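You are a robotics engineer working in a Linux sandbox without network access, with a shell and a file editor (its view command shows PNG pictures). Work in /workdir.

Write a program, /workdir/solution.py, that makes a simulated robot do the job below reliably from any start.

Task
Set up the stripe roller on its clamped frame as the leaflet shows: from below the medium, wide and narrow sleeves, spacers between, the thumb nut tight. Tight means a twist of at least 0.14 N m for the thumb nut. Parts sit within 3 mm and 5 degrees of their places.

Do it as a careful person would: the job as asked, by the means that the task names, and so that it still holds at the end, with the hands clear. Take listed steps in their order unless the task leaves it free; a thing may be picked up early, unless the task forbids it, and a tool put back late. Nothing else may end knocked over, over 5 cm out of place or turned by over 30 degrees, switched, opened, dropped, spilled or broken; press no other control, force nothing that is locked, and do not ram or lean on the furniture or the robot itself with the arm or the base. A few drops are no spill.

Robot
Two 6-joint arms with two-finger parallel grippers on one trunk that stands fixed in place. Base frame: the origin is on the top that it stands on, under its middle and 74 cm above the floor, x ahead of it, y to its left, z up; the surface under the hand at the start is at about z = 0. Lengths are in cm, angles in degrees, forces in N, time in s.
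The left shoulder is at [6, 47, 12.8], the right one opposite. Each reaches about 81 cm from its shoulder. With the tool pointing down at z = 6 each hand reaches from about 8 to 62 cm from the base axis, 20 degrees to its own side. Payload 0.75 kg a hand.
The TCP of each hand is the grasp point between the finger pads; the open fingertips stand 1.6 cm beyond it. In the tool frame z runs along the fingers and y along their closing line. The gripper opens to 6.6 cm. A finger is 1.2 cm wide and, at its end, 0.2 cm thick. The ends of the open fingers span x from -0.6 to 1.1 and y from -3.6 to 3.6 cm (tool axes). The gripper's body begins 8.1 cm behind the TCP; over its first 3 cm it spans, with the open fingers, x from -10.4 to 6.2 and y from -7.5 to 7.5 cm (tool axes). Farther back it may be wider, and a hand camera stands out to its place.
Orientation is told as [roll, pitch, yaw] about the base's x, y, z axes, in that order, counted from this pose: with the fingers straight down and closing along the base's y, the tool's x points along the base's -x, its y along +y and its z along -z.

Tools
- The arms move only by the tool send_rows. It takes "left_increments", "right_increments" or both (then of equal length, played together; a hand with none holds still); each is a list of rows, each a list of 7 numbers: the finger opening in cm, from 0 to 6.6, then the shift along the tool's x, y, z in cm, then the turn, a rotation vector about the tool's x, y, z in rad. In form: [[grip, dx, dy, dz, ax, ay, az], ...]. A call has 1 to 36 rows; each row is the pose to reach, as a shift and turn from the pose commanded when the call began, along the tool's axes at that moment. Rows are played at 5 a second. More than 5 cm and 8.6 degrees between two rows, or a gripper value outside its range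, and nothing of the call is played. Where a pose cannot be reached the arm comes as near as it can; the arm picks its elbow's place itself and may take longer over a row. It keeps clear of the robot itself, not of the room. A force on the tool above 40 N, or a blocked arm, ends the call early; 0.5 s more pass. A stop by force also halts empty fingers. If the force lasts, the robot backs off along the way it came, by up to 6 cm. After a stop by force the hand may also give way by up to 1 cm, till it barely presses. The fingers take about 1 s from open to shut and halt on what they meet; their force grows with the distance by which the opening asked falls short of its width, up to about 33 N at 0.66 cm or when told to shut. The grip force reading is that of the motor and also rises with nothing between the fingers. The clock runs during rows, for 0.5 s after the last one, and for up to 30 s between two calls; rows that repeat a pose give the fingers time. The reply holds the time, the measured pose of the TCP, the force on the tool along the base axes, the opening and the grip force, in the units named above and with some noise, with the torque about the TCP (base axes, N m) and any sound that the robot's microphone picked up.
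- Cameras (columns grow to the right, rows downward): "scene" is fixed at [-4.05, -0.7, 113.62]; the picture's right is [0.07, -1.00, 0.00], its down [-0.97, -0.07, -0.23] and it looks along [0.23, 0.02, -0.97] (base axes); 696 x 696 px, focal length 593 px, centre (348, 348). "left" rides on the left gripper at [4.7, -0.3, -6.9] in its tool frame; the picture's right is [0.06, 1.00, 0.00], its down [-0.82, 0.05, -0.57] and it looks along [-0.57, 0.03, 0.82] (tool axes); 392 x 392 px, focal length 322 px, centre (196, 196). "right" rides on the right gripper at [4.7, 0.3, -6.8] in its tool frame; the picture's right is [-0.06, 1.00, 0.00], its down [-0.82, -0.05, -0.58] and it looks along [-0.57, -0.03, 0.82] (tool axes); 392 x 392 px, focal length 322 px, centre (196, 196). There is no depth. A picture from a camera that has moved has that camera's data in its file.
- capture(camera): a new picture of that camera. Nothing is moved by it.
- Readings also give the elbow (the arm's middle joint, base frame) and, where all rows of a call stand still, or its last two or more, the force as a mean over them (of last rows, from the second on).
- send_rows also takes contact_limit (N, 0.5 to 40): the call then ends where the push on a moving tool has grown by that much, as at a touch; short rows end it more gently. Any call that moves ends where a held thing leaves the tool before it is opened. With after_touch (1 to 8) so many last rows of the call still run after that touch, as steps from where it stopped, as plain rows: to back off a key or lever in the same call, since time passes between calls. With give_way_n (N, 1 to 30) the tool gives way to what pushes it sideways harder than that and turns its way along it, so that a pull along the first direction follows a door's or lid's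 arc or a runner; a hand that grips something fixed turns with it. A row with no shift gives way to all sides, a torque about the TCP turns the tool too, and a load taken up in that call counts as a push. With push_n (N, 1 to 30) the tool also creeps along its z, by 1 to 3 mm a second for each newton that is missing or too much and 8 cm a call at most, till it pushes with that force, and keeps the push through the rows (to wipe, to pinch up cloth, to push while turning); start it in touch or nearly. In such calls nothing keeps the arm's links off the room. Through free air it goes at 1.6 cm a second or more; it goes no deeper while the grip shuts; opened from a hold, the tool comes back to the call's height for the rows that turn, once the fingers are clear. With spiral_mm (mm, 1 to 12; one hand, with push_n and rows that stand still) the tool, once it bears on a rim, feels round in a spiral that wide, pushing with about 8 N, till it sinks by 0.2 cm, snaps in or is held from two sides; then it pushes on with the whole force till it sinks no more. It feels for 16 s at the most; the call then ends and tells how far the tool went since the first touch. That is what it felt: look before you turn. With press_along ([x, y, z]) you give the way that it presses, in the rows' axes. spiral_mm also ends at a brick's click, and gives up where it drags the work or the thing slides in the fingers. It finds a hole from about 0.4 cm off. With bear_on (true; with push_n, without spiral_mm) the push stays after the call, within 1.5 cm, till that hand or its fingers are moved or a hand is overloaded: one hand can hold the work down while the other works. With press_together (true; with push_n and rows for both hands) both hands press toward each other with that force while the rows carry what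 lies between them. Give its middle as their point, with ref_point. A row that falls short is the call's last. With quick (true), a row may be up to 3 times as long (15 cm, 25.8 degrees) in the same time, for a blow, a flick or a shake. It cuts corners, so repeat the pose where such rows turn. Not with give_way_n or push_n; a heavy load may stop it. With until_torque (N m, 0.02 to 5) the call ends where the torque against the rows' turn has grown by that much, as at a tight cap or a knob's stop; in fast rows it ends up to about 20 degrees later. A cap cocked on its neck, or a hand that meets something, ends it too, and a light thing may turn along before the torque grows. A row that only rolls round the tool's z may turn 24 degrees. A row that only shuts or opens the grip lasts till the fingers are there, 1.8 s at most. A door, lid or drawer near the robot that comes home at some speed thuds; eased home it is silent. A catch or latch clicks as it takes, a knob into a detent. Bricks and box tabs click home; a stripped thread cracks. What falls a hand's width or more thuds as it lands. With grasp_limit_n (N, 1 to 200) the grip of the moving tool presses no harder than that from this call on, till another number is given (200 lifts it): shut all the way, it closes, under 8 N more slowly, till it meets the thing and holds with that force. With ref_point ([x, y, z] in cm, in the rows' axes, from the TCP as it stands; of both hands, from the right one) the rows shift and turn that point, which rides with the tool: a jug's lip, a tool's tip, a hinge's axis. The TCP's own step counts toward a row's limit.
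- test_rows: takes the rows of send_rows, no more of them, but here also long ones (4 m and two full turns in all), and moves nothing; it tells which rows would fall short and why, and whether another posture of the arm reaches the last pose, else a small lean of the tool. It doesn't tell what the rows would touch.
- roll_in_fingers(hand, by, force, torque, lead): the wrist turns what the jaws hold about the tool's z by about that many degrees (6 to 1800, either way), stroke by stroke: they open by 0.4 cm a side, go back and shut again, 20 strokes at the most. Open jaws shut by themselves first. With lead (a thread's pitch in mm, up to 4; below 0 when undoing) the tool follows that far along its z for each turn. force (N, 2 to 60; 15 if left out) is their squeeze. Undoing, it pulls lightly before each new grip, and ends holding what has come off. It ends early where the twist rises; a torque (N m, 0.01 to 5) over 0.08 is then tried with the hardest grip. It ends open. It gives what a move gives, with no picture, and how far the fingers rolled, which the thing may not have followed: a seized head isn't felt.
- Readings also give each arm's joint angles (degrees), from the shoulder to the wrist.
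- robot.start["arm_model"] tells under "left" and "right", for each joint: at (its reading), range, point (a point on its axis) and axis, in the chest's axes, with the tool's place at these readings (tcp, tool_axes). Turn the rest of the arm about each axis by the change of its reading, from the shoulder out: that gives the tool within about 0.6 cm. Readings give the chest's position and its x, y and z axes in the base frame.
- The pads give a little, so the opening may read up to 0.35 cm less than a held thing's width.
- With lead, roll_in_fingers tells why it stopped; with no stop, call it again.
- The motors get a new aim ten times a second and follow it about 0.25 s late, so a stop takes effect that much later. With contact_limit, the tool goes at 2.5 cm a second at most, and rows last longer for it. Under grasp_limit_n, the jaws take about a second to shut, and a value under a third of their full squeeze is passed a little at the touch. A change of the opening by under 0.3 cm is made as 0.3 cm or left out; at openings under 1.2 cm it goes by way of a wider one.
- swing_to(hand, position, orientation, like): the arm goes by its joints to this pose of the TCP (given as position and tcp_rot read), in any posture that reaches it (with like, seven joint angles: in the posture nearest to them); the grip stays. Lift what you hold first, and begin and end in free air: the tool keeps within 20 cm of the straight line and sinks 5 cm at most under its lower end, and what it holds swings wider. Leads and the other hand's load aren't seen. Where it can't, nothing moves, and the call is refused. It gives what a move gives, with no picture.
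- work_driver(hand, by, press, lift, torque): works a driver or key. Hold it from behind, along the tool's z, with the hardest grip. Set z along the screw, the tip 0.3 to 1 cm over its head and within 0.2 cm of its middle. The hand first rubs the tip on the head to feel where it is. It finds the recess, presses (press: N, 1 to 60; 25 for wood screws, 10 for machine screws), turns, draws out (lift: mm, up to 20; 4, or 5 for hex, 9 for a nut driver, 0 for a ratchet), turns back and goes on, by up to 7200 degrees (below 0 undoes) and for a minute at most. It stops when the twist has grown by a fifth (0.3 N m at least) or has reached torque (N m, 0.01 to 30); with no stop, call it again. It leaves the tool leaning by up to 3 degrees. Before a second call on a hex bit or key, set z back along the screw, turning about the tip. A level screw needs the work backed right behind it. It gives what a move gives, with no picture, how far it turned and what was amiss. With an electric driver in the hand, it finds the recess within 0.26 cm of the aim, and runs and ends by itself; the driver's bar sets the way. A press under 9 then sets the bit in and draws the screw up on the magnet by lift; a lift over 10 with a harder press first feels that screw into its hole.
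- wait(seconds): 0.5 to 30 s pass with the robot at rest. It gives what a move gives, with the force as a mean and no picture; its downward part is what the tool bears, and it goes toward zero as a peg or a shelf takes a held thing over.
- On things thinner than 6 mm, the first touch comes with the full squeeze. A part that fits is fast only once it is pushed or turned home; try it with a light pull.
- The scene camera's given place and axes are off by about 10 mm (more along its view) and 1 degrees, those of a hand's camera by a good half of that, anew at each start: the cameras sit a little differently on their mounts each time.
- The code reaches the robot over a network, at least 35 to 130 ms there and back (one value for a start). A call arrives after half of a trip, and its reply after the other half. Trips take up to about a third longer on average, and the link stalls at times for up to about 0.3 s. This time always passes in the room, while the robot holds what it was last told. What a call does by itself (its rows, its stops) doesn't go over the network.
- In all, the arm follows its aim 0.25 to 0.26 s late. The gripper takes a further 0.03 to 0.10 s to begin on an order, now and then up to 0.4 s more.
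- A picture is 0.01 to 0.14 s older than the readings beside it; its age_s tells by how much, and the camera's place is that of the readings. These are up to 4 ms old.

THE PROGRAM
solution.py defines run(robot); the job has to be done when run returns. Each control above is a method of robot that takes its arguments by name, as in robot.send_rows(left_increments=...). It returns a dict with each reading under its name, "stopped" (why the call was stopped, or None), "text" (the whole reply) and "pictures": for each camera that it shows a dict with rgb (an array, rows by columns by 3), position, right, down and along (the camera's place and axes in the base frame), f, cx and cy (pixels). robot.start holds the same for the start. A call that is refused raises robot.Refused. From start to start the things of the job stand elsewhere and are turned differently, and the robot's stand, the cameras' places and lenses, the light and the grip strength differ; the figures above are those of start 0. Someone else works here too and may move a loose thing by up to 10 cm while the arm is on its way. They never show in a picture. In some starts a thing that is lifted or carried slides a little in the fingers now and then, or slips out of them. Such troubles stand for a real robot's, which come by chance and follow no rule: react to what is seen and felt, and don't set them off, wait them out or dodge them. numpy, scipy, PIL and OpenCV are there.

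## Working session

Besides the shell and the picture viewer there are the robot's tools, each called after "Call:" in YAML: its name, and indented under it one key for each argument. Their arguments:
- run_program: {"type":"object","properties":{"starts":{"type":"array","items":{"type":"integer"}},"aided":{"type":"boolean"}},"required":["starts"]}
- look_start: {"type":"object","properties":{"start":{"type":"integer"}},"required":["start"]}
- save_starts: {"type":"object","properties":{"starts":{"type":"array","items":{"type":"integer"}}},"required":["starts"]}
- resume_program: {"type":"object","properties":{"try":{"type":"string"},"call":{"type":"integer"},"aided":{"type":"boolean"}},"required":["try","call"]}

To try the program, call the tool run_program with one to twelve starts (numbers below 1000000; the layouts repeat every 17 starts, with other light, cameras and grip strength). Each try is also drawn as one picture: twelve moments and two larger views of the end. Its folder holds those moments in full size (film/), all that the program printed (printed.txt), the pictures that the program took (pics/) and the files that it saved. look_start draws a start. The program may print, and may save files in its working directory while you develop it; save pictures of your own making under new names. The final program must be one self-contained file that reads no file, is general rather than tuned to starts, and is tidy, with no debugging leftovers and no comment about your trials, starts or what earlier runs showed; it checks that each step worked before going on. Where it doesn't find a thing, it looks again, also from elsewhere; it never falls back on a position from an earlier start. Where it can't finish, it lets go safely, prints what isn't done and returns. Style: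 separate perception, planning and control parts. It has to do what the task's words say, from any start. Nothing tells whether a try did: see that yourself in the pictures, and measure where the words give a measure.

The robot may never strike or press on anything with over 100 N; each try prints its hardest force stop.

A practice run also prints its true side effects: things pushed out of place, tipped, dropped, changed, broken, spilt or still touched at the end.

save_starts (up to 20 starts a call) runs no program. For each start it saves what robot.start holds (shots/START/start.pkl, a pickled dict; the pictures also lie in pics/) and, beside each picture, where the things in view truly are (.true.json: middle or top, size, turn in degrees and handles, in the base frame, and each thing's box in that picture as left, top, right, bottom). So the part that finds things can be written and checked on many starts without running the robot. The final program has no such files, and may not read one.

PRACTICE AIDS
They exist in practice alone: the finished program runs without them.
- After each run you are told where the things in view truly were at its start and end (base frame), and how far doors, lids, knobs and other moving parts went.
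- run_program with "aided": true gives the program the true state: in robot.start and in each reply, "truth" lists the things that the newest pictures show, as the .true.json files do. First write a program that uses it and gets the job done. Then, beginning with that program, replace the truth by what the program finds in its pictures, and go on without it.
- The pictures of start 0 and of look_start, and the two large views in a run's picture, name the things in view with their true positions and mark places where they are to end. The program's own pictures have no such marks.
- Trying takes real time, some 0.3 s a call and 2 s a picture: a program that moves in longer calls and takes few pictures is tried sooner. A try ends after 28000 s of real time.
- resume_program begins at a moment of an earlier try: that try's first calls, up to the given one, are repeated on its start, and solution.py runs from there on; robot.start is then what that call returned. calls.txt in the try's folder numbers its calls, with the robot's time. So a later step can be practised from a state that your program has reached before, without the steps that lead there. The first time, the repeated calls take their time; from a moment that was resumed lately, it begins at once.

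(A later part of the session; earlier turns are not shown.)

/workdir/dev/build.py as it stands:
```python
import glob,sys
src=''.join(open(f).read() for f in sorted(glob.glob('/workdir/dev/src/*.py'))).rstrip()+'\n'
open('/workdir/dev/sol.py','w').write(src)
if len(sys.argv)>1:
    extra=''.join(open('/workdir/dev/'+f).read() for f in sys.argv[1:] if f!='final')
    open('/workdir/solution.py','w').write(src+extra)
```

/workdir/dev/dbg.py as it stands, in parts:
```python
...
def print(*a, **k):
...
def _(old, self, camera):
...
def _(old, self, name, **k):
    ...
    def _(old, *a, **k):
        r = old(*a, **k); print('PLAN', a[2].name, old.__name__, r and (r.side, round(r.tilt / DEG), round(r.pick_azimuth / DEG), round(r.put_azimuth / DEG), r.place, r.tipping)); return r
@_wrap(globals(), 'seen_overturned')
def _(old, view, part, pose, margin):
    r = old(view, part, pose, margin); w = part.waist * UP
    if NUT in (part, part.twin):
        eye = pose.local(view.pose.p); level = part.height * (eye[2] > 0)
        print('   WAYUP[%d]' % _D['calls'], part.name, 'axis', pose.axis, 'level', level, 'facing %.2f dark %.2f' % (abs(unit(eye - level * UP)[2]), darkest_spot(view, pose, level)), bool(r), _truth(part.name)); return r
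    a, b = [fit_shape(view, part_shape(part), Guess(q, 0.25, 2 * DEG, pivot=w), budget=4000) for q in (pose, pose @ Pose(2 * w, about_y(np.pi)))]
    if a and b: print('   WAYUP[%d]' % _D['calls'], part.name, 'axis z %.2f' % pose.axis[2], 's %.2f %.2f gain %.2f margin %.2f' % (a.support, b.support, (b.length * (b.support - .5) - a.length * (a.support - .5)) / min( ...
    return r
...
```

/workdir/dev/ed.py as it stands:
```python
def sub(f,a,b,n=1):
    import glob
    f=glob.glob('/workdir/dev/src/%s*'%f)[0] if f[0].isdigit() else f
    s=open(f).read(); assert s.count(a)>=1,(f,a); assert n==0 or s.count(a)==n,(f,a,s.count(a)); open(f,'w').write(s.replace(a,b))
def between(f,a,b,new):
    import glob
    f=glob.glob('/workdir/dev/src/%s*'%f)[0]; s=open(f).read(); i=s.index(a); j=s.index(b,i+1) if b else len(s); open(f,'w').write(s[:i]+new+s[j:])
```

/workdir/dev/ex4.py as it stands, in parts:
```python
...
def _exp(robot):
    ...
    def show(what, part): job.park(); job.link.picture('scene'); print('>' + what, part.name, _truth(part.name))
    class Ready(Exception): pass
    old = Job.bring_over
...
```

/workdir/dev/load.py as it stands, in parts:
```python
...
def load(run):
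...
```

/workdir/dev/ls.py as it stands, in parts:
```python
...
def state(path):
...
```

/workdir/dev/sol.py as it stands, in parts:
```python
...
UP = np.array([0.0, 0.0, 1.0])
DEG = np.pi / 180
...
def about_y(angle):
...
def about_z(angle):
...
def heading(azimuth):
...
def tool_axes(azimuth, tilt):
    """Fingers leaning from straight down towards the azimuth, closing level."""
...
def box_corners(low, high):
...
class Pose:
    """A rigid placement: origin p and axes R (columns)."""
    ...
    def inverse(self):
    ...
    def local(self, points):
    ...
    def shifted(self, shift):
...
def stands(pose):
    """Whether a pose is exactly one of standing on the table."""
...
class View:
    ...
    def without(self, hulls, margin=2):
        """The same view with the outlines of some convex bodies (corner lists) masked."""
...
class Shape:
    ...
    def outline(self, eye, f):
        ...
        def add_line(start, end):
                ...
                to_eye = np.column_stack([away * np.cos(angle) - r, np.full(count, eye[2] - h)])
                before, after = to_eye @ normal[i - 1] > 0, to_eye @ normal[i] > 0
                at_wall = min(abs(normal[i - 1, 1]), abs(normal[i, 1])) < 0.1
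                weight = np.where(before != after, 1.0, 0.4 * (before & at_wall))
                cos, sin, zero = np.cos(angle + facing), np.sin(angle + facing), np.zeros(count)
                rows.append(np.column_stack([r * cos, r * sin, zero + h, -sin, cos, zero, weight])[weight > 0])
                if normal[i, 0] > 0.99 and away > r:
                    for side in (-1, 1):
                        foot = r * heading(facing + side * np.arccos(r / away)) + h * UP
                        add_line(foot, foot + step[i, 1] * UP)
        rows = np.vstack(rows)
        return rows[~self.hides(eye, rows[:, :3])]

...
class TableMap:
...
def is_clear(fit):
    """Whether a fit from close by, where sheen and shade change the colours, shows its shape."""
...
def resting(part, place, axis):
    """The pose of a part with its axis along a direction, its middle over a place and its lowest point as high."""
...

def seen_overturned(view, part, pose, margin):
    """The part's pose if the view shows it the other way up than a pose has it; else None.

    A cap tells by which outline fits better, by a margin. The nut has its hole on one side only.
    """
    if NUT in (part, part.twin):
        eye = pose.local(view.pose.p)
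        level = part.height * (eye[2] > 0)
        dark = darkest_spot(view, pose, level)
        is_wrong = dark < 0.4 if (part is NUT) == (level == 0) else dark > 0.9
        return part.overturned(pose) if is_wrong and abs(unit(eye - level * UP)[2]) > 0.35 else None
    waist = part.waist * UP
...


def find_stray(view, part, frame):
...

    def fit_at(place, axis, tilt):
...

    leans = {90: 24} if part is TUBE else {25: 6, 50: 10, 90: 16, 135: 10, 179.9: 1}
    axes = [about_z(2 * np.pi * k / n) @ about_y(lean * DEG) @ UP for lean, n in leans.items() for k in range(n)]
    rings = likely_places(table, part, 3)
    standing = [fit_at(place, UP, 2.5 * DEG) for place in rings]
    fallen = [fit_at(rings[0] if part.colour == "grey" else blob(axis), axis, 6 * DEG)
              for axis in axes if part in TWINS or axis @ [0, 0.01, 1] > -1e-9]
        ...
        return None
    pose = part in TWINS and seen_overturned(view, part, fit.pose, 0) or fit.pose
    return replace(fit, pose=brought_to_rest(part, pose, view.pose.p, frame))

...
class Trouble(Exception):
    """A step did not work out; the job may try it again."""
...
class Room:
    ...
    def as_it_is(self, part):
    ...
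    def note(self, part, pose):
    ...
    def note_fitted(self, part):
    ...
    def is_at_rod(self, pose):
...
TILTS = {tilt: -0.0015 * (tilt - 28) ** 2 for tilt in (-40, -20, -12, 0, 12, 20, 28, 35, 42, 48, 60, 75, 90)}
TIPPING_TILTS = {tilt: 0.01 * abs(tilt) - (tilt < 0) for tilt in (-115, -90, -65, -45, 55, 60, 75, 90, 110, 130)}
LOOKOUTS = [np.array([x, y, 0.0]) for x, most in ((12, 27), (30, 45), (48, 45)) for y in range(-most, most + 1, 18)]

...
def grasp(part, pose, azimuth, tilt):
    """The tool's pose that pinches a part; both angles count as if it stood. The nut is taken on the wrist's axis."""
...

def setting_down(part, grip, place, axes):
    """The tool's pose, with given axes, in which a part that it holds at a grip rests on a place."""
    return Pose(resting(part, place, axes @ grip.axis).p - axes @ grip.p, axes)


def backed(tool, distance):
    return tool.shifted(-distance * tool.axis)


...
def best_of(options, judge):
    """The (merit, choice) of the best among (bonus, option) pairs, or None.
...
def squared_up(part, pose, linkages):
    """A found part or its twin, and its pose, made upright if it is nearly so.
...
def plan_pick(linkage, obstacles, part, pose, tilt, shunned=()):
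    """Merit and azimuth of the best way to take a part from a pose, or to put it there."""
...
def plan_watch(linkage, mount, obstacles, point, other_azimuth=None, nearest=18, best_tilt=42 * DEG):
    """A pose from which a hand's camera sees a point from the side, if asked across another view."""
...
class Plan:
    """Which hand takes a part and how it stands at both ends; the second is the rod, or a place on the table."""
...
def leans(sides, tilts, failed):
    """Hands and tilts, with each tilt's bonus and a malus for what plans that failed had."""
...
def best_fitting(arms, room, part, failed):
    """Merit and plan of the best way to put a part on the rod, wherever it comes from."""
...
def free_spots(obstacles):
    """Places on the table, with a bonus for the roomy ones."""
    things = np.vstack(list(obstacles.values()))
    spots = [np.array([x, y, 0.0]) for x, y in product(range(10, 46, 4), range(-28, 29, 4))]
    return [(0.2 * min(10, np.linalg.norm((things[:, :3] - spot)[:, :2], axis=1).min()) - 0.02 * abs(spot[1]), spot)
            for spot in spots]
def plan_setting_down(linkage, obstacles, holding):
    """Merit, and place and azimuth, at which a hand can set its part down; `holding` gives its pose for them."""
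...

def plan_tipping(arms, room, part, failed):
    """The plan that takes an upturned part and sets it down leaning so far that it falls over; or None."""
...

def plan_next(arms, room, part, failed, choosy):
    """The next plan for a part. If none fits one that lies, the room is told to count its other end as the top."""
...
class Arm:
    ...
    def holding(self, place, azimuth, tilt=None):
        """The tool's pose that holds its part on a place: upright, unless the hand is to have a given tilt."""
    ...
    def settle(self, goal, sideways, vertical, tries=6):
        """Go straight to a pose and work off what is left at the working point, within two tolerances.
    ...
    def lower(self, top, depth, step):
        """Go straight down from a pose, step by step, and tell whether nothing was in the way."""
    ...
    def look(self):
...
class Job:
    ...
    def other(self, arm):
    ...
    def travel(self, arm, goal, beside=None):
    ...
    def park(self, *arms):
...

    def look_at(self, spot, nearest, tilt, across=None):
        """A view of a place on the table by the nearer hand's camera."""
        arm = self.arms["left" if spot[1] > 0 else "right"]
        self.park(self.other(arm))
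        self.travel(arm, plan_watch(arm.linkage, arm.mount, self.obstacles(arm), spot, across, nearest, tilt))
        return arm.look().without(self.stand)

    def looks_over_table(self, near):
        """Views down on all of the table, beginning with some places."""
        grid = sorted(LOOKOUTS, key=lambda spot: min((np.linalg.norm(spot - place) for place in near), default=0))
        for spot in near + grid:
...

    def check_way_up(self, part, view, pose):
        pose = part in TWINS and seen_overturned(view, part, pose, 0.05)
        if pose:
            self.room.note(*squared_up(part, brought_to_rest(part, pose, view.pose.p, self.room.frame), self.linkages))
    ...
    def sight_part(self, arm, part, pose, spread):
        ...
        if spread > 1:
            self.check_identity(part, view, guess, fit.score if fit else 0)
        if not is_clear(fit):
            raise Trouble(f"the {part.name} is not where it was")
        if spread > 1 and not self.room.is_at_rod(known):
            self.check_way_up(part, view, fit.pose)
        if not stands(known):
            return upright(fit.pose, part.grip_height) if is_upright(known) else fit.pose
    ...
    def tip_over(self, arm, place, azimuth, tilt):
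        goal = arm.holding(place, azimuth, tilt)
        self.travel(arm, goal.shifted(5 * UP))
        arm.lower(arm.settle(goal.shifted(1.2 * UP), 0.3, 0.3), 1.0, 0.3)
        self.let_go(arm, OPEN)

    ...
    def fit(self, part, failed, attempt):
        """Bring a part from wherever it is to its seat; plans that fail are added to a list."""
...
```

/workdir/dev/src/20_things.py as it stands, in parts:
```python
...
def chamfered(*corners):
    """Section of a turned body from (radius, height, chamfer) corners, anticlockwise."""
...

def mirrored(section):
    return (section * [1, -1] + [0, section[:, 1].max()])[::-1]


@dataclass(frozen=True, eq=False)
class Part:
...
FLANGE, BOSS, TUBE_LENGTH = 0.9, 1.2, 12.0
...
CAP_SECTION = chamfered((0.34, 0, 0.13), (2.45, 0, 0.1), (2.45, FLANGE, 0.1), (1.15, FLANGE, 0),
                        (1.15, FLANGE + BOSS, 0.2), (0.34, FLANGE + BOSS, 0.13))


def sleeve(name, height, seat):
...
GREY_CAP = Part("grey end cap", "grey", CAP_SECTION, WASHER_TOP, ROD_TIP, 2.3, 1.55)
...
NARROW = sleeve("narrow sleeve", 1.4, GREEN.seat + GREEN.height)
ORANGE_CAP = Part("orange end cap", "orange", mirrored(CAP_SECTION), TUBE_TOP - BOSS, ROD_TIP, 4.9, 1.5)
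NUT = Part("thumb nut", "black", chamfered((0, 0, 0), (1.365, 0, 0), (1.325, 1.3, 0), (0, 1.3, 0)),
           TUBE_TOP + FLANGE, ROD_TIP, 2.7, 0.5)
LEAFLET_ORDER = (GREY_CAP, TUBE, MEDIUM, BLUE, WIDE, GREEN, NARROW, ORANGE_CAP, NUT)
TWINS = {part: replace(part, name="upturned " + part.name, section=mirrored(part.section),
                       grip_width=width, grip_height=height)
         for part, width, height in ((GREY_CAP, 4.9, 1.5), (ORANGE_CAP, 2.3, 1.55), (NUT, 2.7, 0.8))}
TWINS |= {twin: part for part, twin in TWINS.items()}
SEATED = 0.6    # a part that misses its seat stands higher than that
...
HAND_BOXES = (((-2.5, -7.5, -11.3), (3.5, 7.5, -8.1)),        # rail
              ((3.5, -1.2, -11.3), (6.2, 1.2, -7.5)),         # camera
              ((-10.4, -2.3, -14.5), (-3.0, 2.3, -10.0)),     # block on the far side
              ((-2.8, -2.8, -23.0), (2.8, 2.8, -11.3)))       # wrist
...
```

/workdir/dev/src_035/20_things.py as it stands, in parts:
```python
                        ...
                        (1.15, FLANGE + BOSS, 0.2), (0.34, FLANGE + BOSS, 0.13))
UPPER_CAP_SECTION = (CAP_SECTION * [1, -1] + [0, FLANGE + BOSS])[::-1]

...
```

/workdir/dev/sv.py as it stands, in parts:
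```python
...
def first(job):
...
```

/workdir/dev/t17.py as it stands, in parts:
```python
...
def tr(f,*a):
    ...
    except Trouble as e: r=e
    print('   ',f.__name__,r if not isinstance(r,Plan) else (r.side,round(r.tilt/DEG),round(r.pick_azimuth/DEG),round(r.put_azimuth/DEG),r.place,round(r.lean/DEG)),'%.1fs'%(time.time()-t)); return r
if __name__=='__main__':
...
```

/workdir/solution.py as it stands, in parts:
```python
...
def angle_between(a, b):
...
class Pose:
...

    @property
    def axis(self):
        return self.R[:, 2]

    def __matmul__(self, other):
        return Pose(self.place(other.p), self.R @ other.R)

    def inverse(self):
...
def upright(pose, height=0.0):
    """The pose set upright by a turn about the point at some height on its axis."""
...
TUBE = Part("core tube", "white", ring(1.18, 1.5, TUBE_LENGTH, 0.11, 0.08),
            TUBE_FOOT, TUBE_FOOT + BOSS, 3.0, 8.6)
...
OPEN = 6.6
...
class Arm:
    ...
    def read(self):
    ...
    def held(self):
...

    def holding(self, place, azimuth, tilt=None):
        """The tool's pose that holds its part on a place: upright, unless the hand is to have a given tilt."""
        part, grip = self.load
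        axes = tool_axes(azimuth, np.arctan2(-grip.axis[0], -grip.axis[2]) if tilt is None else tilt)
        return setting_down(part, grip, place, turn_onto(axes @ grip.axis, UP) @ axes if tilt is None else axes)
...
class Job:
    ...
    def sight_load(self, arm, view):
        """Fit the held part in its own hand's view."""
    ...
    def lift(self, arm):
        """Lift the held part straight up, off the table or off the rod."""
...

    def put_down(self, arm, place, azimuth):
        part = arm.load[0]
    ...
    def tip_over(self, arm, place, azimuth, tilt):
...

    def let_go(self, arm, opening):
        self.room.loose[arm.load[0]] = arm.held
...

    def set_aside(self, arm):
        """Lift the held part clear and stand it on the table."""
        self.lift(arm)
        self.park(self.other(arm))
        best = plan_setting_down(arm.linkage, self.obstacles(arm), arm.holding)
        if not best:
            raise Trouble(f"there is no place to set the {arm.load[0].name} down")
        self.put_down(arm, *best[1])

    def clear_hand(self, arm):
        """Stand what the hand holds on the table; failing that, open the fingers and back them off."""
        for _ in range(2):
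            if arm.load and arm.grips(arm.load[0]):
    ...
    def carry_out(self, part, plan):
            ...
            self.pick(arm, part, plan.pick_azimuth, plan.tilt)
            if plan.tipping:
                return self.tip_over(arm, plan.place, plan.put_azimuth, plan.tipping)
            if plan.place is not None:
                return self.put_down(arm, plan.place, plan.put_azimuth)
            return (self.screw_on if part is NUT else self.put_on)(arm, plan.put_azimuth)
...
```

View /workdir/dev/s.png

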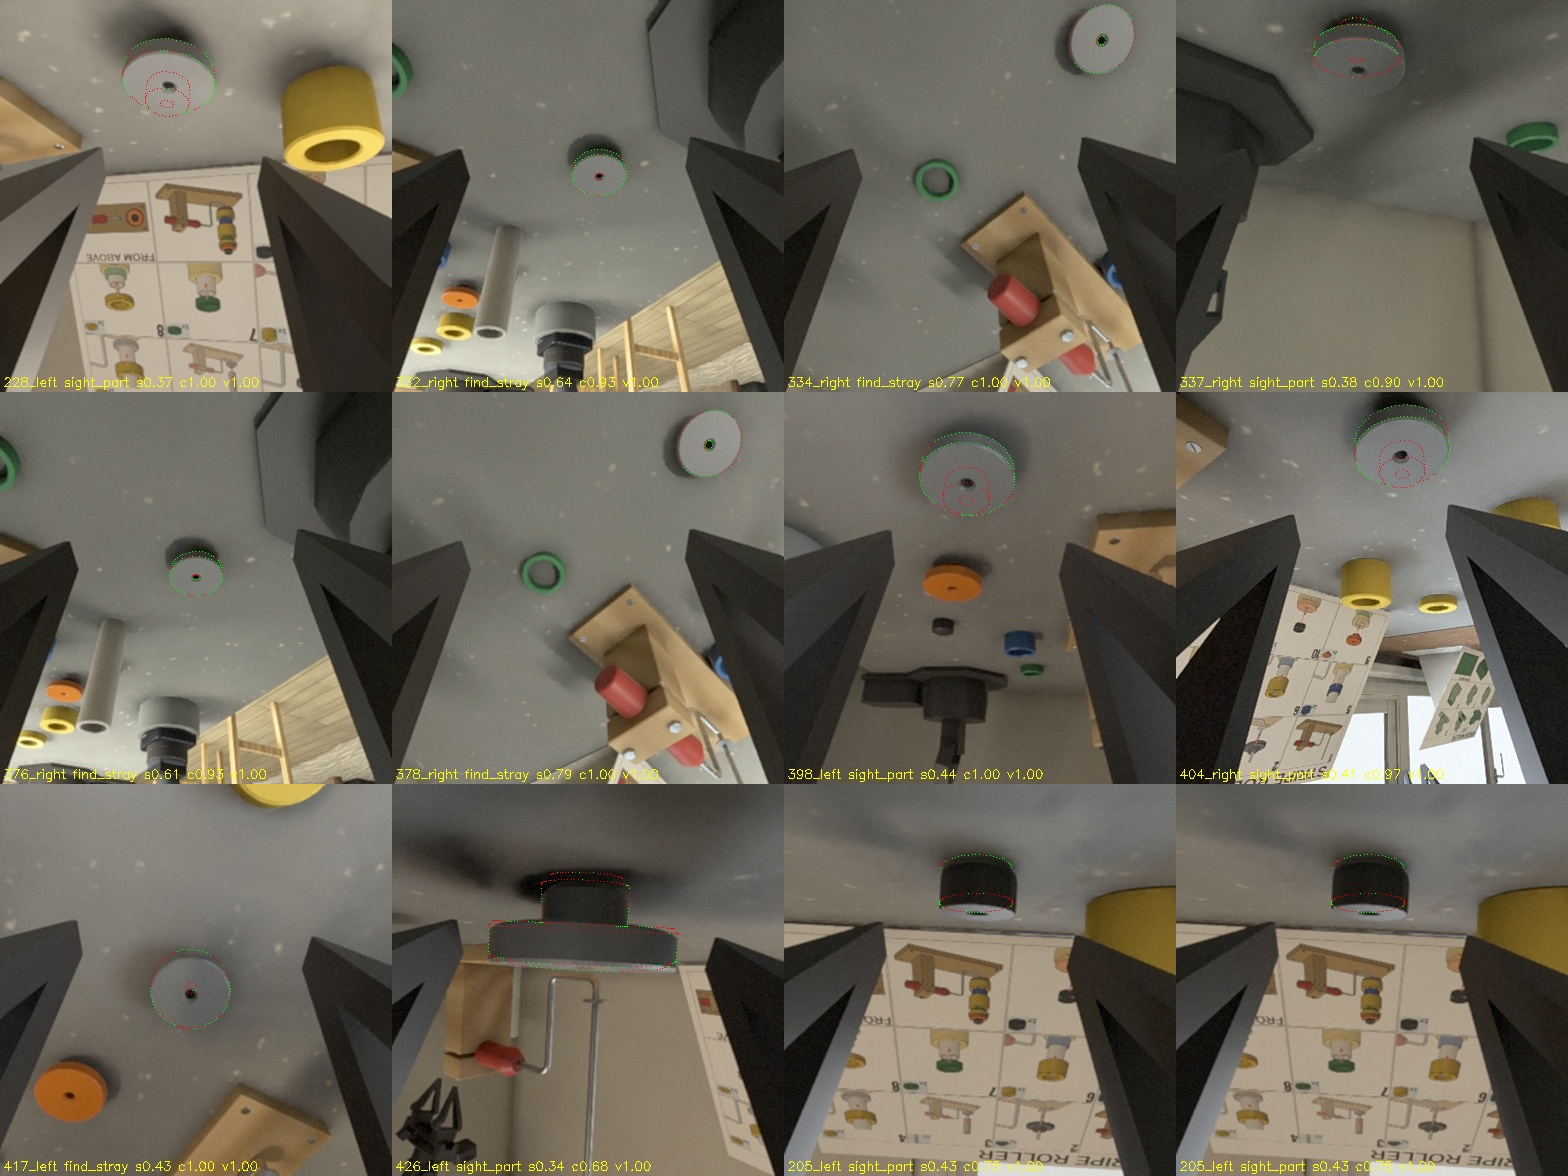

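```bash
cd /workdir/dev; cat > e.py <<'EOF'
from ed import *
sub('30','''                        foot = r * heading(facing + side * np.arccos(r / away)) + h * UP
                        add_line(foot, foot + step[i, 1] * UP)
''','''                        out = heading(facing + side * np.arccos(r / away))
                        add_line(r * out + h * UP, (r + step[i, 0]) * out + (h + step[i, 1]) * UP)
''')
between('20','TWINS = {','TWINS |=','''NUT_ON_ITS_DOME = chamfered((0, 0, 0), (0.4, 0, 0), (1.325, 0.3, 0), (1.365, 1.6, 0), (0, 1.6, 0))
TWINS = {part: replace(part, name="upturned " + part.name, section=section, grip_width=width, grip_height=height)
         for part, section, width, height in ((GREY_CAP, ORANGE_CAP.section, 4.9, 1.5),
                                              (ORANGE_CAP, GREY_CAP.section, 2.3, 1.55),
                                              (NUT, NUT_ON_ITS_DOME, 2.7, 0.9))}
''')
sub('20','''def mirrored(section):
    return (section * [1, -1] + [0, section[:, 1].max()])[::-1]


''','')
sub('20','mirrored(CAP_SECTION)','UPPER_CAP_SECTION')
sub('20','''(0.34, FLANGE + BOSS, 0.13))
''','''(0.34, FLANGE + BOSS, 0.13))
UPPER_CAP_SECTION = (CAP_SECTION * [1, -1] + [0, FLANGE + BOSS])[::-1]
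''')
sub('40','def seen_overturned(view, part, pose, margin):','def seen_overturned(view, part, fit, margin):')
sub('40','''than a pose has it; else None.''','''than a fit has it; else None.''')
sub('40','''    if NUT in (part, part.twin):
        eye''','''    pose = fit.pose
    if NUT in (part, part.twin):
        eye''')
sub('40','''if is_wrong and abs(unit''','''if is_wrong and is_clear(fit) and abs(unit''')
sub('40','seen_overturned(view, part, fit.pose, 0)','seen_overturned(view, part, fit, 0)')
sub('40',''', 135: 10, 179.9: 1}''',''', 135: 10}''')
sub('40','''    standing = [fit_at(place, UP, 2.5 * DEG) for place in rings]
''','''    ways_up = [UP] + [about_y(179.9 * DEG) @ UP] * (part in TWINS)
    standing = [fit_at(place, axis, 2.5 * DEG) for place, axis in product(rings, ways_up)]
''')
sub('70','''    def check_way_up(self, part, view, pose):
        pose = part in TWINS and seen_overturned(view, part, pose, 0.05)
''','''    def check_way_up(self, part, view, fit):
        pose = fit and part in TWINS and seen_overturned(view, part, fit, 0.05)
''')
sub('70','''        if spread > 1 and not self.room.is_at_rod(known):
            self.check_way_up(part, view, fit.pose)
''','')
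sub('70','''fit.score if fit else 0)
''','''fit.score if fit else 0)
            if not self.room.is_at_rod(known):
                self.check_way_up(part, view, fit)
''')
between('70','    def look_at(','    def looks_over_table','''    def look_at(self, spot, nearest, tilt, across=None):
        """A view of a place on the table by a hand's camera, that of the nearer hand if it can."""
        for arm in sorted(self.arms.values(), key=lambda arm: np.linalg.norm(arm.linkage.shoulder - spot)):
            with suppress(Trouble):
                self.park(self.other(arm))
                self.travel(arm, plan_watch(arm.linkage, arm.mount, self.obstacles(arm), spot, across, nearest, tilt))
                return arm.look().without(self.stand)
        raise Trouble("no hand can look at that place")

''')
between('50','TIPPING_TILTS =','LOOKOUTS','')
between('50','def setting_down(','def backed(','''def setting_down(part, grip, place, axes):
    """The tool's pose, with given axes, that holds a part at a grip on a place, or as low over it as it can."""
    tool = Pose(resting(part, place, axes @ grip.axis).p - axes @ grip.p, axes)
    lowest = min(tool.place(box_corners(*box))[:, 2].min() for box in HAND_BOXES)
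    return tool.shifted(max(0, 1.0 - lowest) * UP)


''')
between('50','def plan_tipping(','def plan_next(','''def tippings(part):
    """The hand's tilts, in degrees, when it takes an upturned part and when it lets go of it.

    A cap is let go well past its side. The nut would topple either way, and is laid on its side first.
    """
    if part.twin is NUT:
        return {50: -40, -40: 50, 105: -45, 125: -45, -95: 58, -120: 58}
    return {60: -57, -47: 70, 75: -48, -65: 60, 100: -45, -90: 58}


def plan_tipping(arms, room, part, failed):
    """The plan that takes an upturned part and sets it down leaning so far that it falls over; or None."""
    obstacles, ends = room.obstacles(), tippings(part)
    others = {name: thing for name, thing in obstacles.items() if name is not part}

    def judge(option):
        side, tilt = option
        linkage, tipping = arms[side].linkage, ends[round(tilt / DEG)] * DEG
        grip = grasp(part, Pose(), 0, tilt).inverse()
        pick = plan_pick(linkage, obstacles, part, room.loose[part], tilt, [plan.pick_azimuth for plan in failed])
        put = pick and plan_setting_down(
            linkage, others, lambda spot, azimuth: setting_down(part, grip, spot, tool_axes(azimuth, tipping)))
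        return put and (pick[0] + put[0] - 2, Plan(side, tilt, pick[1], put[1][1], put[1][0], tipping))

    best = best_of(leans(arms, {tilt: 0.03 * abs(tilt - end) for tilt, end in ends.items()}, failed), judge)
    return best and best[1]


def plan_relay(arms, room, part, failed):
    """The plan that stands a part where it can be taken to the rod from or be tipped over; or None."""
    obstacles, pose = room.obstacles(), room.loose[part]
    others = {name: thing for name, thing in obstacles.items() if name is not part}
    spots = free_spots(obstacles if stands(pose) else others)
    if part in LEAFLET_ORDER:
        fitting = best_fitting(arms, room, part, failed)[1]
        takers = [(0, (fitting.side, fitting.tilt))]
    else:
        takers = leans(arms, dict.fromkeys(list(tippings(part))[:2], 0), [])

    @lru_cache(maxsize=None)
    def take_from(*spot):
        return best_of(takers, lambda taker: plan_pick(arms[taker[0]].linkage, others, part, Pose(spot), taker[1]))

    def judge(option):
        side, tilt = option
        linkage = arms[side].linkage
        pick = plan_pick(linkage, obstacles, part, pose, tilt, [plan.pick_azimuth for plan in failed])

        def judge_spot(spot):
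            take = take_from(*spot)
            put = take and plan_pick(linkage, others, part, Pose(spot), tilt)
            return put and (take[0] + put[0], Plan(side, tilt, pick[1], put[1], spot))

        best = pick and best_of(spots, judge_spot)
        return best and (pick[0] + best[0] - 2, best[1])

    best = best_of(leans(arms, TILTS, failed), judge)
    return best and best[1]


''')
sub('50','''    spots = [np.array([x, y, 0.0]) for x, y in product(range(10, 46, 4), range(-28, 29, 4))]
''','''    spots = [np.array([x, y, 0.0]) for x, y in product(range(10, 46, 4), range(-28, 29, 4)) if abs(y) < 10 + x * 0.8]
''')
sub('70','''        goal = arm.holding(place, azimuth, tilt)
        self.travel(arm, goal.shifted(5 * UP))
        arm.lower(arm.settle(goal.shifted(1.2 * UP), 0.3, 0.3), 1.0, 0.3)
''','''        goal = arm.holding(place, azimuth, tilt)
        self.travel(arm, goal.shifted(5 * UP))
        arm.lower(arm.settle(goal.shifted(1.2 * UP), 0.3, 0.3), 1.4, 0.3)
''')
sub('dbg.py','''def _(old, view, part, pose, margin):
    r = old(view, part, pose, margin); w''','''def _(old, view, part, fit, margin):
    r = old(view, part, fit, margin); pose = fit.pose; w''')
sub('t17.py','round(r.lean/DEG)','r.tipping')
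sub('ex4.py','class Ready(Exception)','class Ready(BaseException)')
EOF
python3 e.py; python3 build.py dbg.py ex4.py; python3 t17.py
cat > t20.py <<'EOF'
from t17 import *
import sys
rng=np.random.default_rng(int(sys.argv[1]))
for k in range(14):
    st=rng.choice([22,29,30,31,32,33,35,36,38,57]); job=state('035_start%d/state/%s'%(st,sorted(__import__('os').listdir('/workdir/runs/035_start%d/state'%st))[2])); room=job.room
    part=[GREY_CAP,ORANGE_CAP,NUT][rng.integers(3)]
    for p in LEAFLET_ORDER[:LEAFLET_ORDER.index(part)]: room.note_fitted(p)
    del room.loose[part]; things=np.vstack(list(room.obstacles().values()))
    while True:
        place=np.array([rng.uniform(10,58),rng.uniform(-45,40),0])
        if np.linalg.norm((things[things[:,2]<6][:,:3]-place)[:,:2],axis=1).min()>3.5 and min(np.linalg.norm((l.shoulder-place)[:2]) for l in job.linkages)>15 and (not room.leaflet or room.leaflet.local(place)[0]<0 or abs(room.leaflet.local(place)[1])>24): break
    lean=rng.choice({GREY_CAP:[142,179.9],ORANGE_CAP:[179.9],NUT:[90,179.9]}[part])
    room.note(*squared_up(part,resting(part,place,about_z(rng.uniform(0,7))@about_y(lean*DEG)@UP),job.linkages))
    print(st,room.as_it_is(part).name,place,lean,end=' '); tr(plan_next,job.arms,room,part,[],True)
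EOF
nproc; for i in 1 2 3; do python3 t20.py $i > t20_$i.txt 2>&1 & done; wait; cat t20_?.txt | sed 's/  */ /g'
```

```text
[ 59.62 -23.46   2.24] [ 0.36 -0.51 -0.78]
upturned grey end cap [ 60.37 -24.52   0.59] [-0.36  0.51  0.78]
    plan_tipping None 0.3s
    plan_relay ('right', 20, -18, 33, array([ 10., -16.,   0.]), None) 29.6s
[49.61  3.05  1.5 ] [-0.93  0.36  0.04]
    plan_relay None 1.0s
    plan_relay ('right', 90, 49, 17, array([ 14., -12.,   0.]), None) 2.1s
    plan_tipping None 0.4s
2
32 upturned orange end cap [ 55.62 -32.75 0. ] 179.9 plan_next ('right', -47, 106, 41, array([26., 12., 0.]), 1.2217304763960306) 5.9s
30 upturned grey end cap [30.32 25.35 0. ] 142.0 plan_next ('left', -65, -133, -44, array([18., 4., 0.]), 1.0471975511965976) 2.9s
32 upturned grey end cap [25.83 22.02 0. ] 142.0 plan_next ('left', 75, -31, -128, array([22., 8., 0.]), -0.8377580409572782) 2.8s
29 upturned orange end cap [ 16.43 -10.74 0. ] 179.9 plan_next ('right', -47, 184, 116, array([10., 12., 0.]), 1.2217304763960306) 9.5s
33 upturned grey end cap [33.29 38.36 0. ] 179.9 plan_next ('left', -47, 42, -113, array([ 14., -16., 0.]), 1.2217304763960306) 1.8s
57 upturned grey end cap [ 23.29 -31.34 0. ] 179.9 plan_next ('right', -47, 92, 111, array([14., 4., 0.]), 1.2217304763960306) 2.4s
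32 upturned orange end cap [15.56 8. 0. ] 179.9 plan_next ('left', -47, -16, -116, array([ 10., -12., 0.]), 1.2217304763960306) 3.0s
31 upturned orange end cap [ 54.03 -41.63 0. ] 179.9 plan_next ('right', -47, 116, 116, array([10., 12., 0.]), 1.2217304763960306) 3.0s
38 upturned orange end cap [12.99 9.51 0. ] 179.9 plan_next ('left', -47, 11, -143, array([10., 12., 0.]), 1.2217304763960306) 3.5s
30 upturned orange end cap [22.48 26.39 0. ] 179.9 plan_next ('left', -47, -81, -106, array([18., 0., 0.]), 1.2217304763960306) 3.7s
Traceback (most recent call last):
 File "/workdir/dev/t20.py", line 7, in <module>
 for p in LEAFLET_ORDER[:LEAFLET_ORDER.index(part)]: room.note_fitted(p)
 ~~~~~~~~~~~~~~~~^^^
 File "/workdir/dev/sol.py", line 1102, in note_fitted
 del self.loose[part]
 ~~~~~~~~~~^^^^^^
KeyError: Part(name='medium sleeve', colour='yellow', section=array([[1.55, 0.14],
 [1.69, 0. ],
 [2.58, 0. ],
 [2.75, 0.17],
 [2.75, 2.33],
 [2.58, 2.5 ],
 [1.69, 2.5 ],
 [1.55, 2.36]]), seat=5.17, entry=17.17, grip_width=5.5, grip_height=0.7)
38 upturned grey end cap [24.33 24.21 0. ] 142.0 plan_next ('left', -65, -122, -78, array([30., 20., 0.]), 1.0471975511965976) 6.5s
22 upturned thumb nut [23.2 10.88 0. ] 179.9 plan_next ('left', 50, -95, -83, array([10., 16., 0.]), -0.6981317007977318) 1.9s
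30 upturned grey end cap [30.77 11.89 0. ] 179.9 plan_next ('left', -47, -125, -106, array([18., 0., 0.]), 1.2217304763960306) 7.2s
32 upturned thumb nut [ 42.79 -11.71 0. ] 179.9 plan_next ('right', 50, 74, 83, array([ 10., -16., 0.]), -0.6981317007977318) 1.1s
31 upturned orange end cap [34.53 30.75 0. ] 179.9 plan_next ('left', -47, -90, -112, array([14., -8., 0.]), 1.2217304763960306) 2.8s
57 upturned grey end cap [ 43.3 -35.89 0. ] 142.0 plan_next ('right', -65, 77, 48, array([14., -8., 0.]), 1.0471975511965976) 2.1s
29 upturned orange end cap [ 40.93 -10.44 0. ] 179.9 plan_next ('right', -47, -54, 116, array([10., 12., 0.]), 1.2217304763960306) 4.4s
38 upturned thumb nut [51.38 -7.75 0. ] 179.9 plan_next ('right', 50, 71, 83, array([ 10., -16., 0.]), -0.6981317007977318) 0.6s
32 upturned orange end cap [ 43.24 -16.18 0. ] 179.9 plan_next ('right', -47, -60, 41, array([26., 12., 0.]), 1.2217304763960306) 4.1s
22 upturned grey end cap [28.48 37.76 0. ] 179.9 plan_next ('left', -47, 48, -5, array([22., 12., 0.]), 1.2217304763960306) 3.6s
33 upturned thumb nut [ 19.42 -30.4 0. ] 90.0 plan_next ('right', -95, 72, 48, array([14., -8., 0.]), 1.0122909661567112) 2.9s
36 upturned orange end cap [ 49.98 -36.55 0. ] 179.9 plan_next ('right', -47, 93, 112, array([14., 8., 0.]), 1.2217304763960306) 3.1s
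33 upturned orange end cap [39.77 -2.16 0. ] 179.9 plan_next ('right', 28, 93, 79, array([18., 16., 0.]), None) 33.5s
38 upturned thumb nut [34.31 37. 0. ] 179.9 plan_next ('left', 50, 21, -59, array([22., 20., 0.]), -0.6981317007977318) 0.6s
38 upturned grey end cap [21.37 23.11 0. ] 179.9 plan_next ('left', -47, -167, -86, array([30., 12., 0.]), 1.2217304763960306) 6.8s
33 upturned grey end cap [ 32.99 -31.42 0. ] 142.0 plan_next ('right', -65, -61, 116, array([10., 12., 0.]), 1.0471975511965976) 4.1s
22 upturned grey end cap [23.64 10.13 0. ] 179.9 plan_next ('left', -47, -184, -5, array([22., 12., 0.]), 1.2217304763960306) 7.5s
Traceback (most recent call last):
 File "/workdir/dev/t20.py", line 7, in <module>
 for p in LEAFLET_ORDER[:LEAFLET_ORDER.index(part)]: room.note_fitted(p)
 ~~~~~~~~~~~~~~~~^^^
 File "/workdir/dev/sol.py", line 1102, in note_fitted
 del self.loose[part]
 ~~~~~~~~~~^^^^^^
KeyError: Part(name='medium sleeve', colour='yellow', section=array([[1.55, 0.14],
 [1.69, 0. ],
 [2.58, 0. ],
 [2.75, 0.17],
 [2.75, 2.33],
 [2.58, 2.5 ],
 [1.69, 2.5 ],
 [1.55, 2.36]]), seat=5.17, entry=17.17, grip_width=5.5, grip_height=0.7)
```

```bash
cd /workdir/dev; cat > e.py <<'EOF'
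from ed import *
between('70','    def put_down(','    def let_go','''    def put_down(self, arm, place, azimuth, tilt=None):
        """Stand the held part on a place or, with a tilt for the hand, let go of it there as it then leans."""
        part = arm.load[0]
        self.travel(arm, arm.holding(place, azimuth, tilt).shifted(5 * UP))
        with suppress(Trouble):
            self.sight_load(arm, arm.look())
        arm.lower(arm.settle(arm.holding(place, azimuth, tilt).shifted(1.2 * UP), 0.3, 0.3), 1.65, 0.3)
        if angle_between(arm.held.axis, UP) > 10 * DEG:
            return self.let_go(arm, OPEN)
        self.let_go(arm, part.release)
        self.room.loose[part] = Pose(place)

''')
sub('70','''            if plan.tipping:
                return self.tip_over(arm, plan.place, plan.put_azimuth, plan.tipping)
''','')
sub('70','self.put_down(arm, plan.place, plan.put_azimuth)','self.put_down(arm, plan.place, plan.put_azimuth, plan.tipping)')
between('70','    def set_aside','    def clear_hand','''    def set_aside(self, arm):
        """Lift the held part clear and set it on the table, upright if the hand's tilt allows it."""
        part = arm.load[0]
        self.lift(arm)
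        self.park(self.other(arm))
        tilt = None if part is TUBE or -48 * DEG < arm.tilt < 62 * DEG else np.sign(arm.tilt) * 45 * DEG
        best = plan_setting_down(arm.linkage, self.obstacles(arm), lambda *at: arm.holding(*at, tilt))
        if not best:
            raise Trouble(f"there is no place to set the {part.name} down")
        self.put_down(arm, *best[1], tilt)

''')
sub('60','np.arctan2(-grip.axis[0], -grip.axis[2]) if tilt','self.tilt if tilt')
sub('60','''    def holding(''','''    @property
    def tilt(self):
        """The hand's tilt if what it holds stood upright."""
        x, _, z = self.load[1].axis
        return np.arctan2(-x, -z)

    def holding(''')
sub('50','max(0, 1.0 - lowest)','max(0, 1.2 - lowest)')
EOF
python3 e.py; python3 build.py dbg.py ex4.py; python3 -c "import ast;ast.parse(open('/workdir/solution.py').read())"
```

```text
(no output)
```

Call:
run_program:
  starts: [1,4,5,6]
  aided: true

```text
start 1: the program ran to its end; ended at 241 s after 126 calls; force stops 0; side effects: none; picture: runs/038_start1/film.png
truly, at the start (base frame, cm): grey end cap middle [12.7, 7.0, 1.1], turned 139.0 degrees; orange end cap middle [19.2, -8.8, 1.1], turned -143.0 degrees; core tube middle [41.4, -28.4, 6.0], turned -50.0 degrees; medium roller sleeve middle [15.3, 21.2, 1.3], turned -85.0 degrees; blue spacer middle [19.9, -21.7, 1.2], turned -16.0 degrees; wide roller sleeve middle [31.9, 22.2, 2.1], turned 97.0 degrees; green spacer middle [21.4, -37.8, 0.7], turned -17.0 degrees; narrow roller sleeve middle [30.7, 38.2, 0.7], turned -64.0 degrees; thumb nut middle [32.5, 10.8, 0.8], turned -135.0 degrees; red tester pot middle [22.5, 70.0, 1.5], turned -85.0 degrees; leaflet middle [51.8, 19.6, 13.3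], turned -82.0 degrees; blue tester pot middle [12.5, 71.0, 1.5], turned -110.0 degrees
truly, at the end (base frame, cm): grey end cap middle [12.7, 7.0, 1.1], turned 139.0 degrees; orange end cap middle [14.1, -8.3, 1.1], turned 84.0 degrees; core tube middle [41.4, -28.4, 6.0], turned -50.0 degrees; medium roller sleeve middle [15.3, 21.2, 1.3], turned -85.0 degrees; blue spacer middle [19.9, -21.7, 1.2], turned -16.0 degrees; wide roller sleeve middle [31.9, 22.2, 2.1], turned 97.0 degrees; green spacer middle [21.4, -37.8, 0.7], turned -17.0 degrees; narrow roller sleeve middle [30.7, 38.2, 0.7], turned -64.0 degrees; leaflet middle [51.8, 19.6, 13.3], turned -82.0 degrees
[22] >FAIL thumb nut the thumb nut is not where it was
[54] >TIPPED orange end cap [([25.1, 9.4, 1.1], 180)]
[59] Trying again: what was taken for the orange end cap is the upturned orange end cap
[90] >search_table upturned orange end cap (array([14. , -5.4,  2.1]), array([ 0.02,  0.02, -1.  ])) truth [([15.0, -6.1, 1.1], 0)]
[104] >READY orange end cap [([14.9, -6.4, 4.0], 0)]
[118] >END orange end cap [([14.1, -8.3, 1.1], 0)]
[123] >FAIL grey end cap what was taken for the grey end cap is the upturned grey end cap
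[126] END calls 126 real 160

start 4: the program ran to its end; ended at 440 s after 242 calls; force stops 0; side effects: none; picture: runs/038_start4/film.png
truly, at the start (base frame, cm): grey end cap middle [36.5, -15.6, 1.1], turned -7.0 degrees; orange end cap middle [5.9, -10.9, 1.1], turned 98.0 degrees; core tube middle [19.0, -35.8, 6.0], turned -124.0 degrees; medium roller sleeve middle [10.2, 14.1, 1.3], turned -116.0 degrees; blue spacer middle [15.8, -5.8, 1.2], turned -78.0 degrees; wide roller sleeve middle [21.4, 12.1, 2.1], turned -111.0 degrees; green spacer middle [18.6, -16.6, 0.7], turned 127.0 degrees; narrow roller sleeve middle [21.7, 32.4, 0.7], turned 13.0 degrees; thumb nut middle [33.1, 0.5, 0.8], turned -67.0 degrees; leaflet middle [46.9, 21.1, 13.3], turned -90.0 degrees; right window middle [71.2, 55.3, 53.7], turned to 0.0 degrees (shut 0.0, open 40.0)
truly, at the end (base frame, cm): grey end cap middle [41.6, -11.9, 1.1], turned -127.0 degrees; orange end cap middle [5.9, -10.9, 1.1], turned 98.0 degrees; core tube middle [19.0, -35.8, 6.0], turned -124.0 degrees; medium roller sleeve middle [10.2, 14.1, 1.3], turned -116.0 degrees; blue spacer middle [15.8, -5.8, 1.2], turned -78.0 degrees; wide roller sleeve middle [21.4, 12.1, 2.1], turned -111.0 degrees; green spacer middle [18.6, -16.6, 0.7], turned 127.0 degrees; narrow roller sleeve middle [21.7, 32.4, 0.7], turned 13.0 degrees; thumb nut middle [13.3, 4.1, 0.8], turned -76.0 degrees; leaflet middle [46.9, 21.1, 13.3], turned -90.0 degrees; right window middle [71.2, 55.3, 53.7], turned to 0.0 degrees (shut 0.0, open 40.0)
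truly, parts that move: right window turns from 0 (shut) to 40 (open) degrees: 0 at the start, 0 to 0 on the way, 0 at the end
[73] >TIPPED thumb nut [([40.3, -30.1, 0.8], 180)]
[78] Trying again: what was taken for the thumb nut is the upturned thumb nut
[107] >search_table upturned thumb nut (array([ 41.3, -28.8,   1.4]), array([ 0.51,  0.86, -0.02])) truth [([41.3, -28.1, 1.4], 90)]
[112] Trying again: what was taken for the thumb nut is the upturned thumb nut
[118] >search_table upturned thumb nut (array([ 42.3, -27. ,   1.3]), array([-0.51, -0.86,  0.02])) truth [([41.3, -28.1, 1.4], 90)]
[146] >search_table upturned thumb nut (array([ 42. , -27.7,   1.6]), array([ 0.01,  0.  , -1.  ])) truth [([41.2, -27.9, 0.8], 0)]
[157] >READY thumb nut [([41.4, -27.9, 4.0], 0)]
[175] >END thumb nut [([13.3, 4.1, 0.8], 0)]
[177] >FAIL orange end cap there is no free way for the arm
[204] >TIPPED grey end cap [([42.9, -12.4, 2.5], 90)]
[209] Trying again: what was taken for the grey end cap is the upturned grey end cap
[215] >search_table upturned grey end cap (array([ 43.1, -13.4,   2.5]), array([ 0.42,  0.91, -0.02])) truth [([42.9, -12.4, 2.5], 90)]
[227] >READY grey end cap [([42.9, -12.3, 5.5], 91)]
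[242] >END grey end cap [([41.6, -11.9, 1.1], 0)]
[242] END calls 242 real 325

start 5: the program ran to its end; ended at 831 s after 395 calls; force stops 0; side effects: none; picture: runs/038_start5/film.png
truly, at the start (base frame, cm): grey end cap middle [16.9, 8.2, 1.1], turned 59.0 degrees; orange end cap middle [11.9, -0.1, 1.1], turned -61.0 degrees; core tube middle [36.0, -23.7, 6.0], turned 80.0 degrees; medium roller sleeve middle [14.7, 16.6, 1.3], turned -78.0 degrees; blue spacer middle [11.1, -8.0, 1.2], turned 72.0 degrees; wide roller sleeve middle [28.5, 22.1, 2.1], turned -95.0 degrees; green spacer middle [22.0, -26.2, 0.7], turned 117.0 degrees; narrow roller sleeve middle [18.7, 32.4, 0.7], turned -171.0 degrees; thumb nut middle [27.3, 6.1, 0.8], turned 154.0 degrees; leaflet middle [43.3, 12.9, 13.3], turned -91.0 degrees; right window middle [71.2, 55.3, 53.7], turned to 0.0 degrees (shut 0.0, open 40.0)
truly, at the end (base frame, cm): grey end cap middle [26.5, 11.8, 1.1], turned 97.0 degrees; orange end cap middle [14.4, 0.0, 1.1], turned 81.0 degrees; core tube middle [36.0, -23.7, 6.0], turned 80.0 degrees; medium roller sleeve middle [14.7, 16.6, 1.3], turned -78.0 degrees; blue spacer middle [11.1, -8.0, 1.2], turned 72.0 degrees; wide roller sleeve middle [28.5, 22.1, 2.1], turned -95.0 degrees; green spacer middle [22.0, -26.2, 0.7], turned 117.0 degrees; narrow roller sleeve middle [18.7, 32.4, 0.7], turned -171.0 degrees; thumb nut middle [10.2, -16.4, 0.8], turned -58.0 degrees; leaflet middle [43.3, 12.9, 13.3], turned -91.0 degrees; right window middle [71.2, 55.3, 53.7], turned to 0.0 degrees (shut 0.0, open 40.0)
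truly, parts that move: right window turns from 0 (shut) to 40 (open) degrees: 0 at the start, 0 to 0 on the way, 0 at the end
[40] >TIPPED thumb nut [([11.7, -16.9, 0.8], 180)]
[50] >search_table thumb nut (array([ 11.4, -16.4,   1.4]), array([-0.04, -0.01, -1.  ])) truth [([11.7, -16.9, 0.8], 180)]
[76] >ON HEAD thumb nut [([10.1, 7.7, 0.8], 180)]
[81] Trying again: what was taken for the thumb nut is the upturned thumb nut
[87] >search_table upturned thumb nut (array([9.9, 7.9, 0. ]), array([-0.02, -0.03,  1.  ])) truth [([10.1, 7.7, 0.8], 180)]
[118] >search_table upturned thumb nut (array([18.1, 24.8,  1.4]), array([-0.51, -0.86, -0.04])) truth [([18.0, 24.2, 1.4], 90)]
[158] >READY thumb nut [([10.0, 7.4, 3.4], 0)]
[172] >END thumb nut [([10.2, -16.4, 0.8], 0)]
[201] >TIPPED orange end cap [([18.3, 2.7, 1.1], 180)]
[206] Trying again: what was taken for the orange end cap is the upturned orange end cap
[237] >search_table upturned orange end cap (array([18.7, -0.1,  2.2]), array([ 0.08, -0.  , -1.  ])) truth [([19.2, -0.5, 1.2], 6)]
[249] >READY orange end cap [([19.5, -0.6, 4.0], 7)]
[263] >END orange end cap [([14.4, 0.0, 1.1], 0)]
[291] >TIPPED grey end cap [([16.8, 8.9, 1.1], 180)]
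[301] >search_table grey end cap (array([16.7,  8.7,  2.1]), array([-0.01, -0.01, -1.  ])) truth [([16.8, 8.9, 1.1], 180)]
[332] >ON HEAD grey end cap [([18.2, 23.5, 1.1], 180)]
[337] Trying again: what was taken for the grey end cap is the upturned grey end cap
[366] >search_table upturned grey end cap (array([16.2,  9.7,  2.1]), array([-0.01, -0.01, -1.  ])) truth [([16.4, 9.9, 1.1], 0)]
[380] >READY grey end cap [([16.5, 9.9, 3.7], 0)]
[395] >END grey end cap [([26.5, 11.8, 1.1], 0)]
[395] END calls 395 real 800

start 6: the program ran to its end; ended at 607 s after 292 calls; force stops 0; side effects: none; picture: runs/038_start6/film.png
truly, at the start (base frame, cm): grey end cap middle [16.8, 28.6, 1.1], turned -28.0 degrees; orange end cap middle [25.6, 7.6, 1.1], turned -18.0 degrees; core tube middle [42.0, -14.8, 6.0], turned 162.0 degrees; medium roller sleeve middle [16.7, 17.7, 1.3], turned 13.0 degrees; blue spacer middle [26.7, -6.5, 1.2], turned 105.0 degrees; wide roller sleeve middle [37.5, 22.3, 2.1], turned 16.0 degrees; green spacer middle [20.5, -36.3, 0.7], turned -44.0 degrees; thumb nut middle [33.5, 4.1, 0.8], turned -16.0 degrees; leaflet middle [55.1, 13.7, 13.3], turned -85.0 degrees
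truly, at the end (base frame, cm): grey end cap middle [17.6, -23.4, 1.1], turned 73.0 degrees; orange end cap middle [18.0, 3.4, 1.1], turned -139.0 degrees; core tube middle [42.0, -14.8, 6.0], turned 162.0 degrees; medium roller sleeve middle [16.7, 17.7, 1.3], turned 13.0 degrees; blue spacer middle [26.7, -6.5, 1.2], turned 105.0 degrees; wide roller sleeve middle [37.5, 22.3, 2.1], turned 16.0 degrees; green spacer middle [20.5, -36.3, 0.7], turned -44.0 degrees; narrow roller sleeve middle [29.1, 37.8, 0.7], turned -145.0 degrees; thumb nut middle [12.7, -11.5, 0.8], turned 131.0 degrees; leaflet middle [55.1, 13.7, 13.3], turned -85.0 degrees
[64] >TIPPED thumb nut [([11.8, -7.9, 1.4], 90)]
[74] >search_table thumb nut (array([11.2, -8.2,  1.4]), array([0.37, 0.93, 0.01])) truth [([11.8, -7.9, 1.4], 90)]
[93] >FAIL thumb nut there is no free way for the arm
[121] >TIPPED orange end cap [([16.3, 5.5, 1.1], 180)]
[126] Trying again: what was taken for the orange end cap is the upturned orange end cap
[154] >search_table upturned orange end cap (array([21.8,  1.3,  0. ]), array([-0.01,  0.02,  1.  ])) truth [([21.3, 1.2, 1.1], 180)]
[185] >search_table upturned orange end cap (array([18.6,  4.4,  2.1]), array([-0.,  0., -1.])) truth [([18.1, 4.3, 1.1], 0)]
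[202] >READY orange end cap [([18.5, 4.1, 4.2], 0)]
[205] Trying again: the left arm was stopped: stopped in row 4 (left hand): the held thing left the tool; the commanded pose is now the measured one
[216] >search_table orange end cap (array([20.1,  4.3,  0. ]), array([-0.02,  0.  ,  1.  ])) truth [([19.7, 4.1, 1.1], 0)]
[229] >READY orange end cap [([19.9, 3.6, 4.3], 1)]
[243] >END orange end cap [([18.0, 3.4, 1.1], 0)]
[269] >TIPPED grey end cap [([17.6, -23.4, 1.1], 180)]
[283] >search_table grey end cap (array([ 16.3, -23.3,   2.4]), array([ 0.72,  0.34, -0.61])) truth [([17.6, -23.4, 1.1], 180)]
[289] >FAIL grey end cap the upturned grey end cap is not where it was
[292] END calls 292 real 537
```

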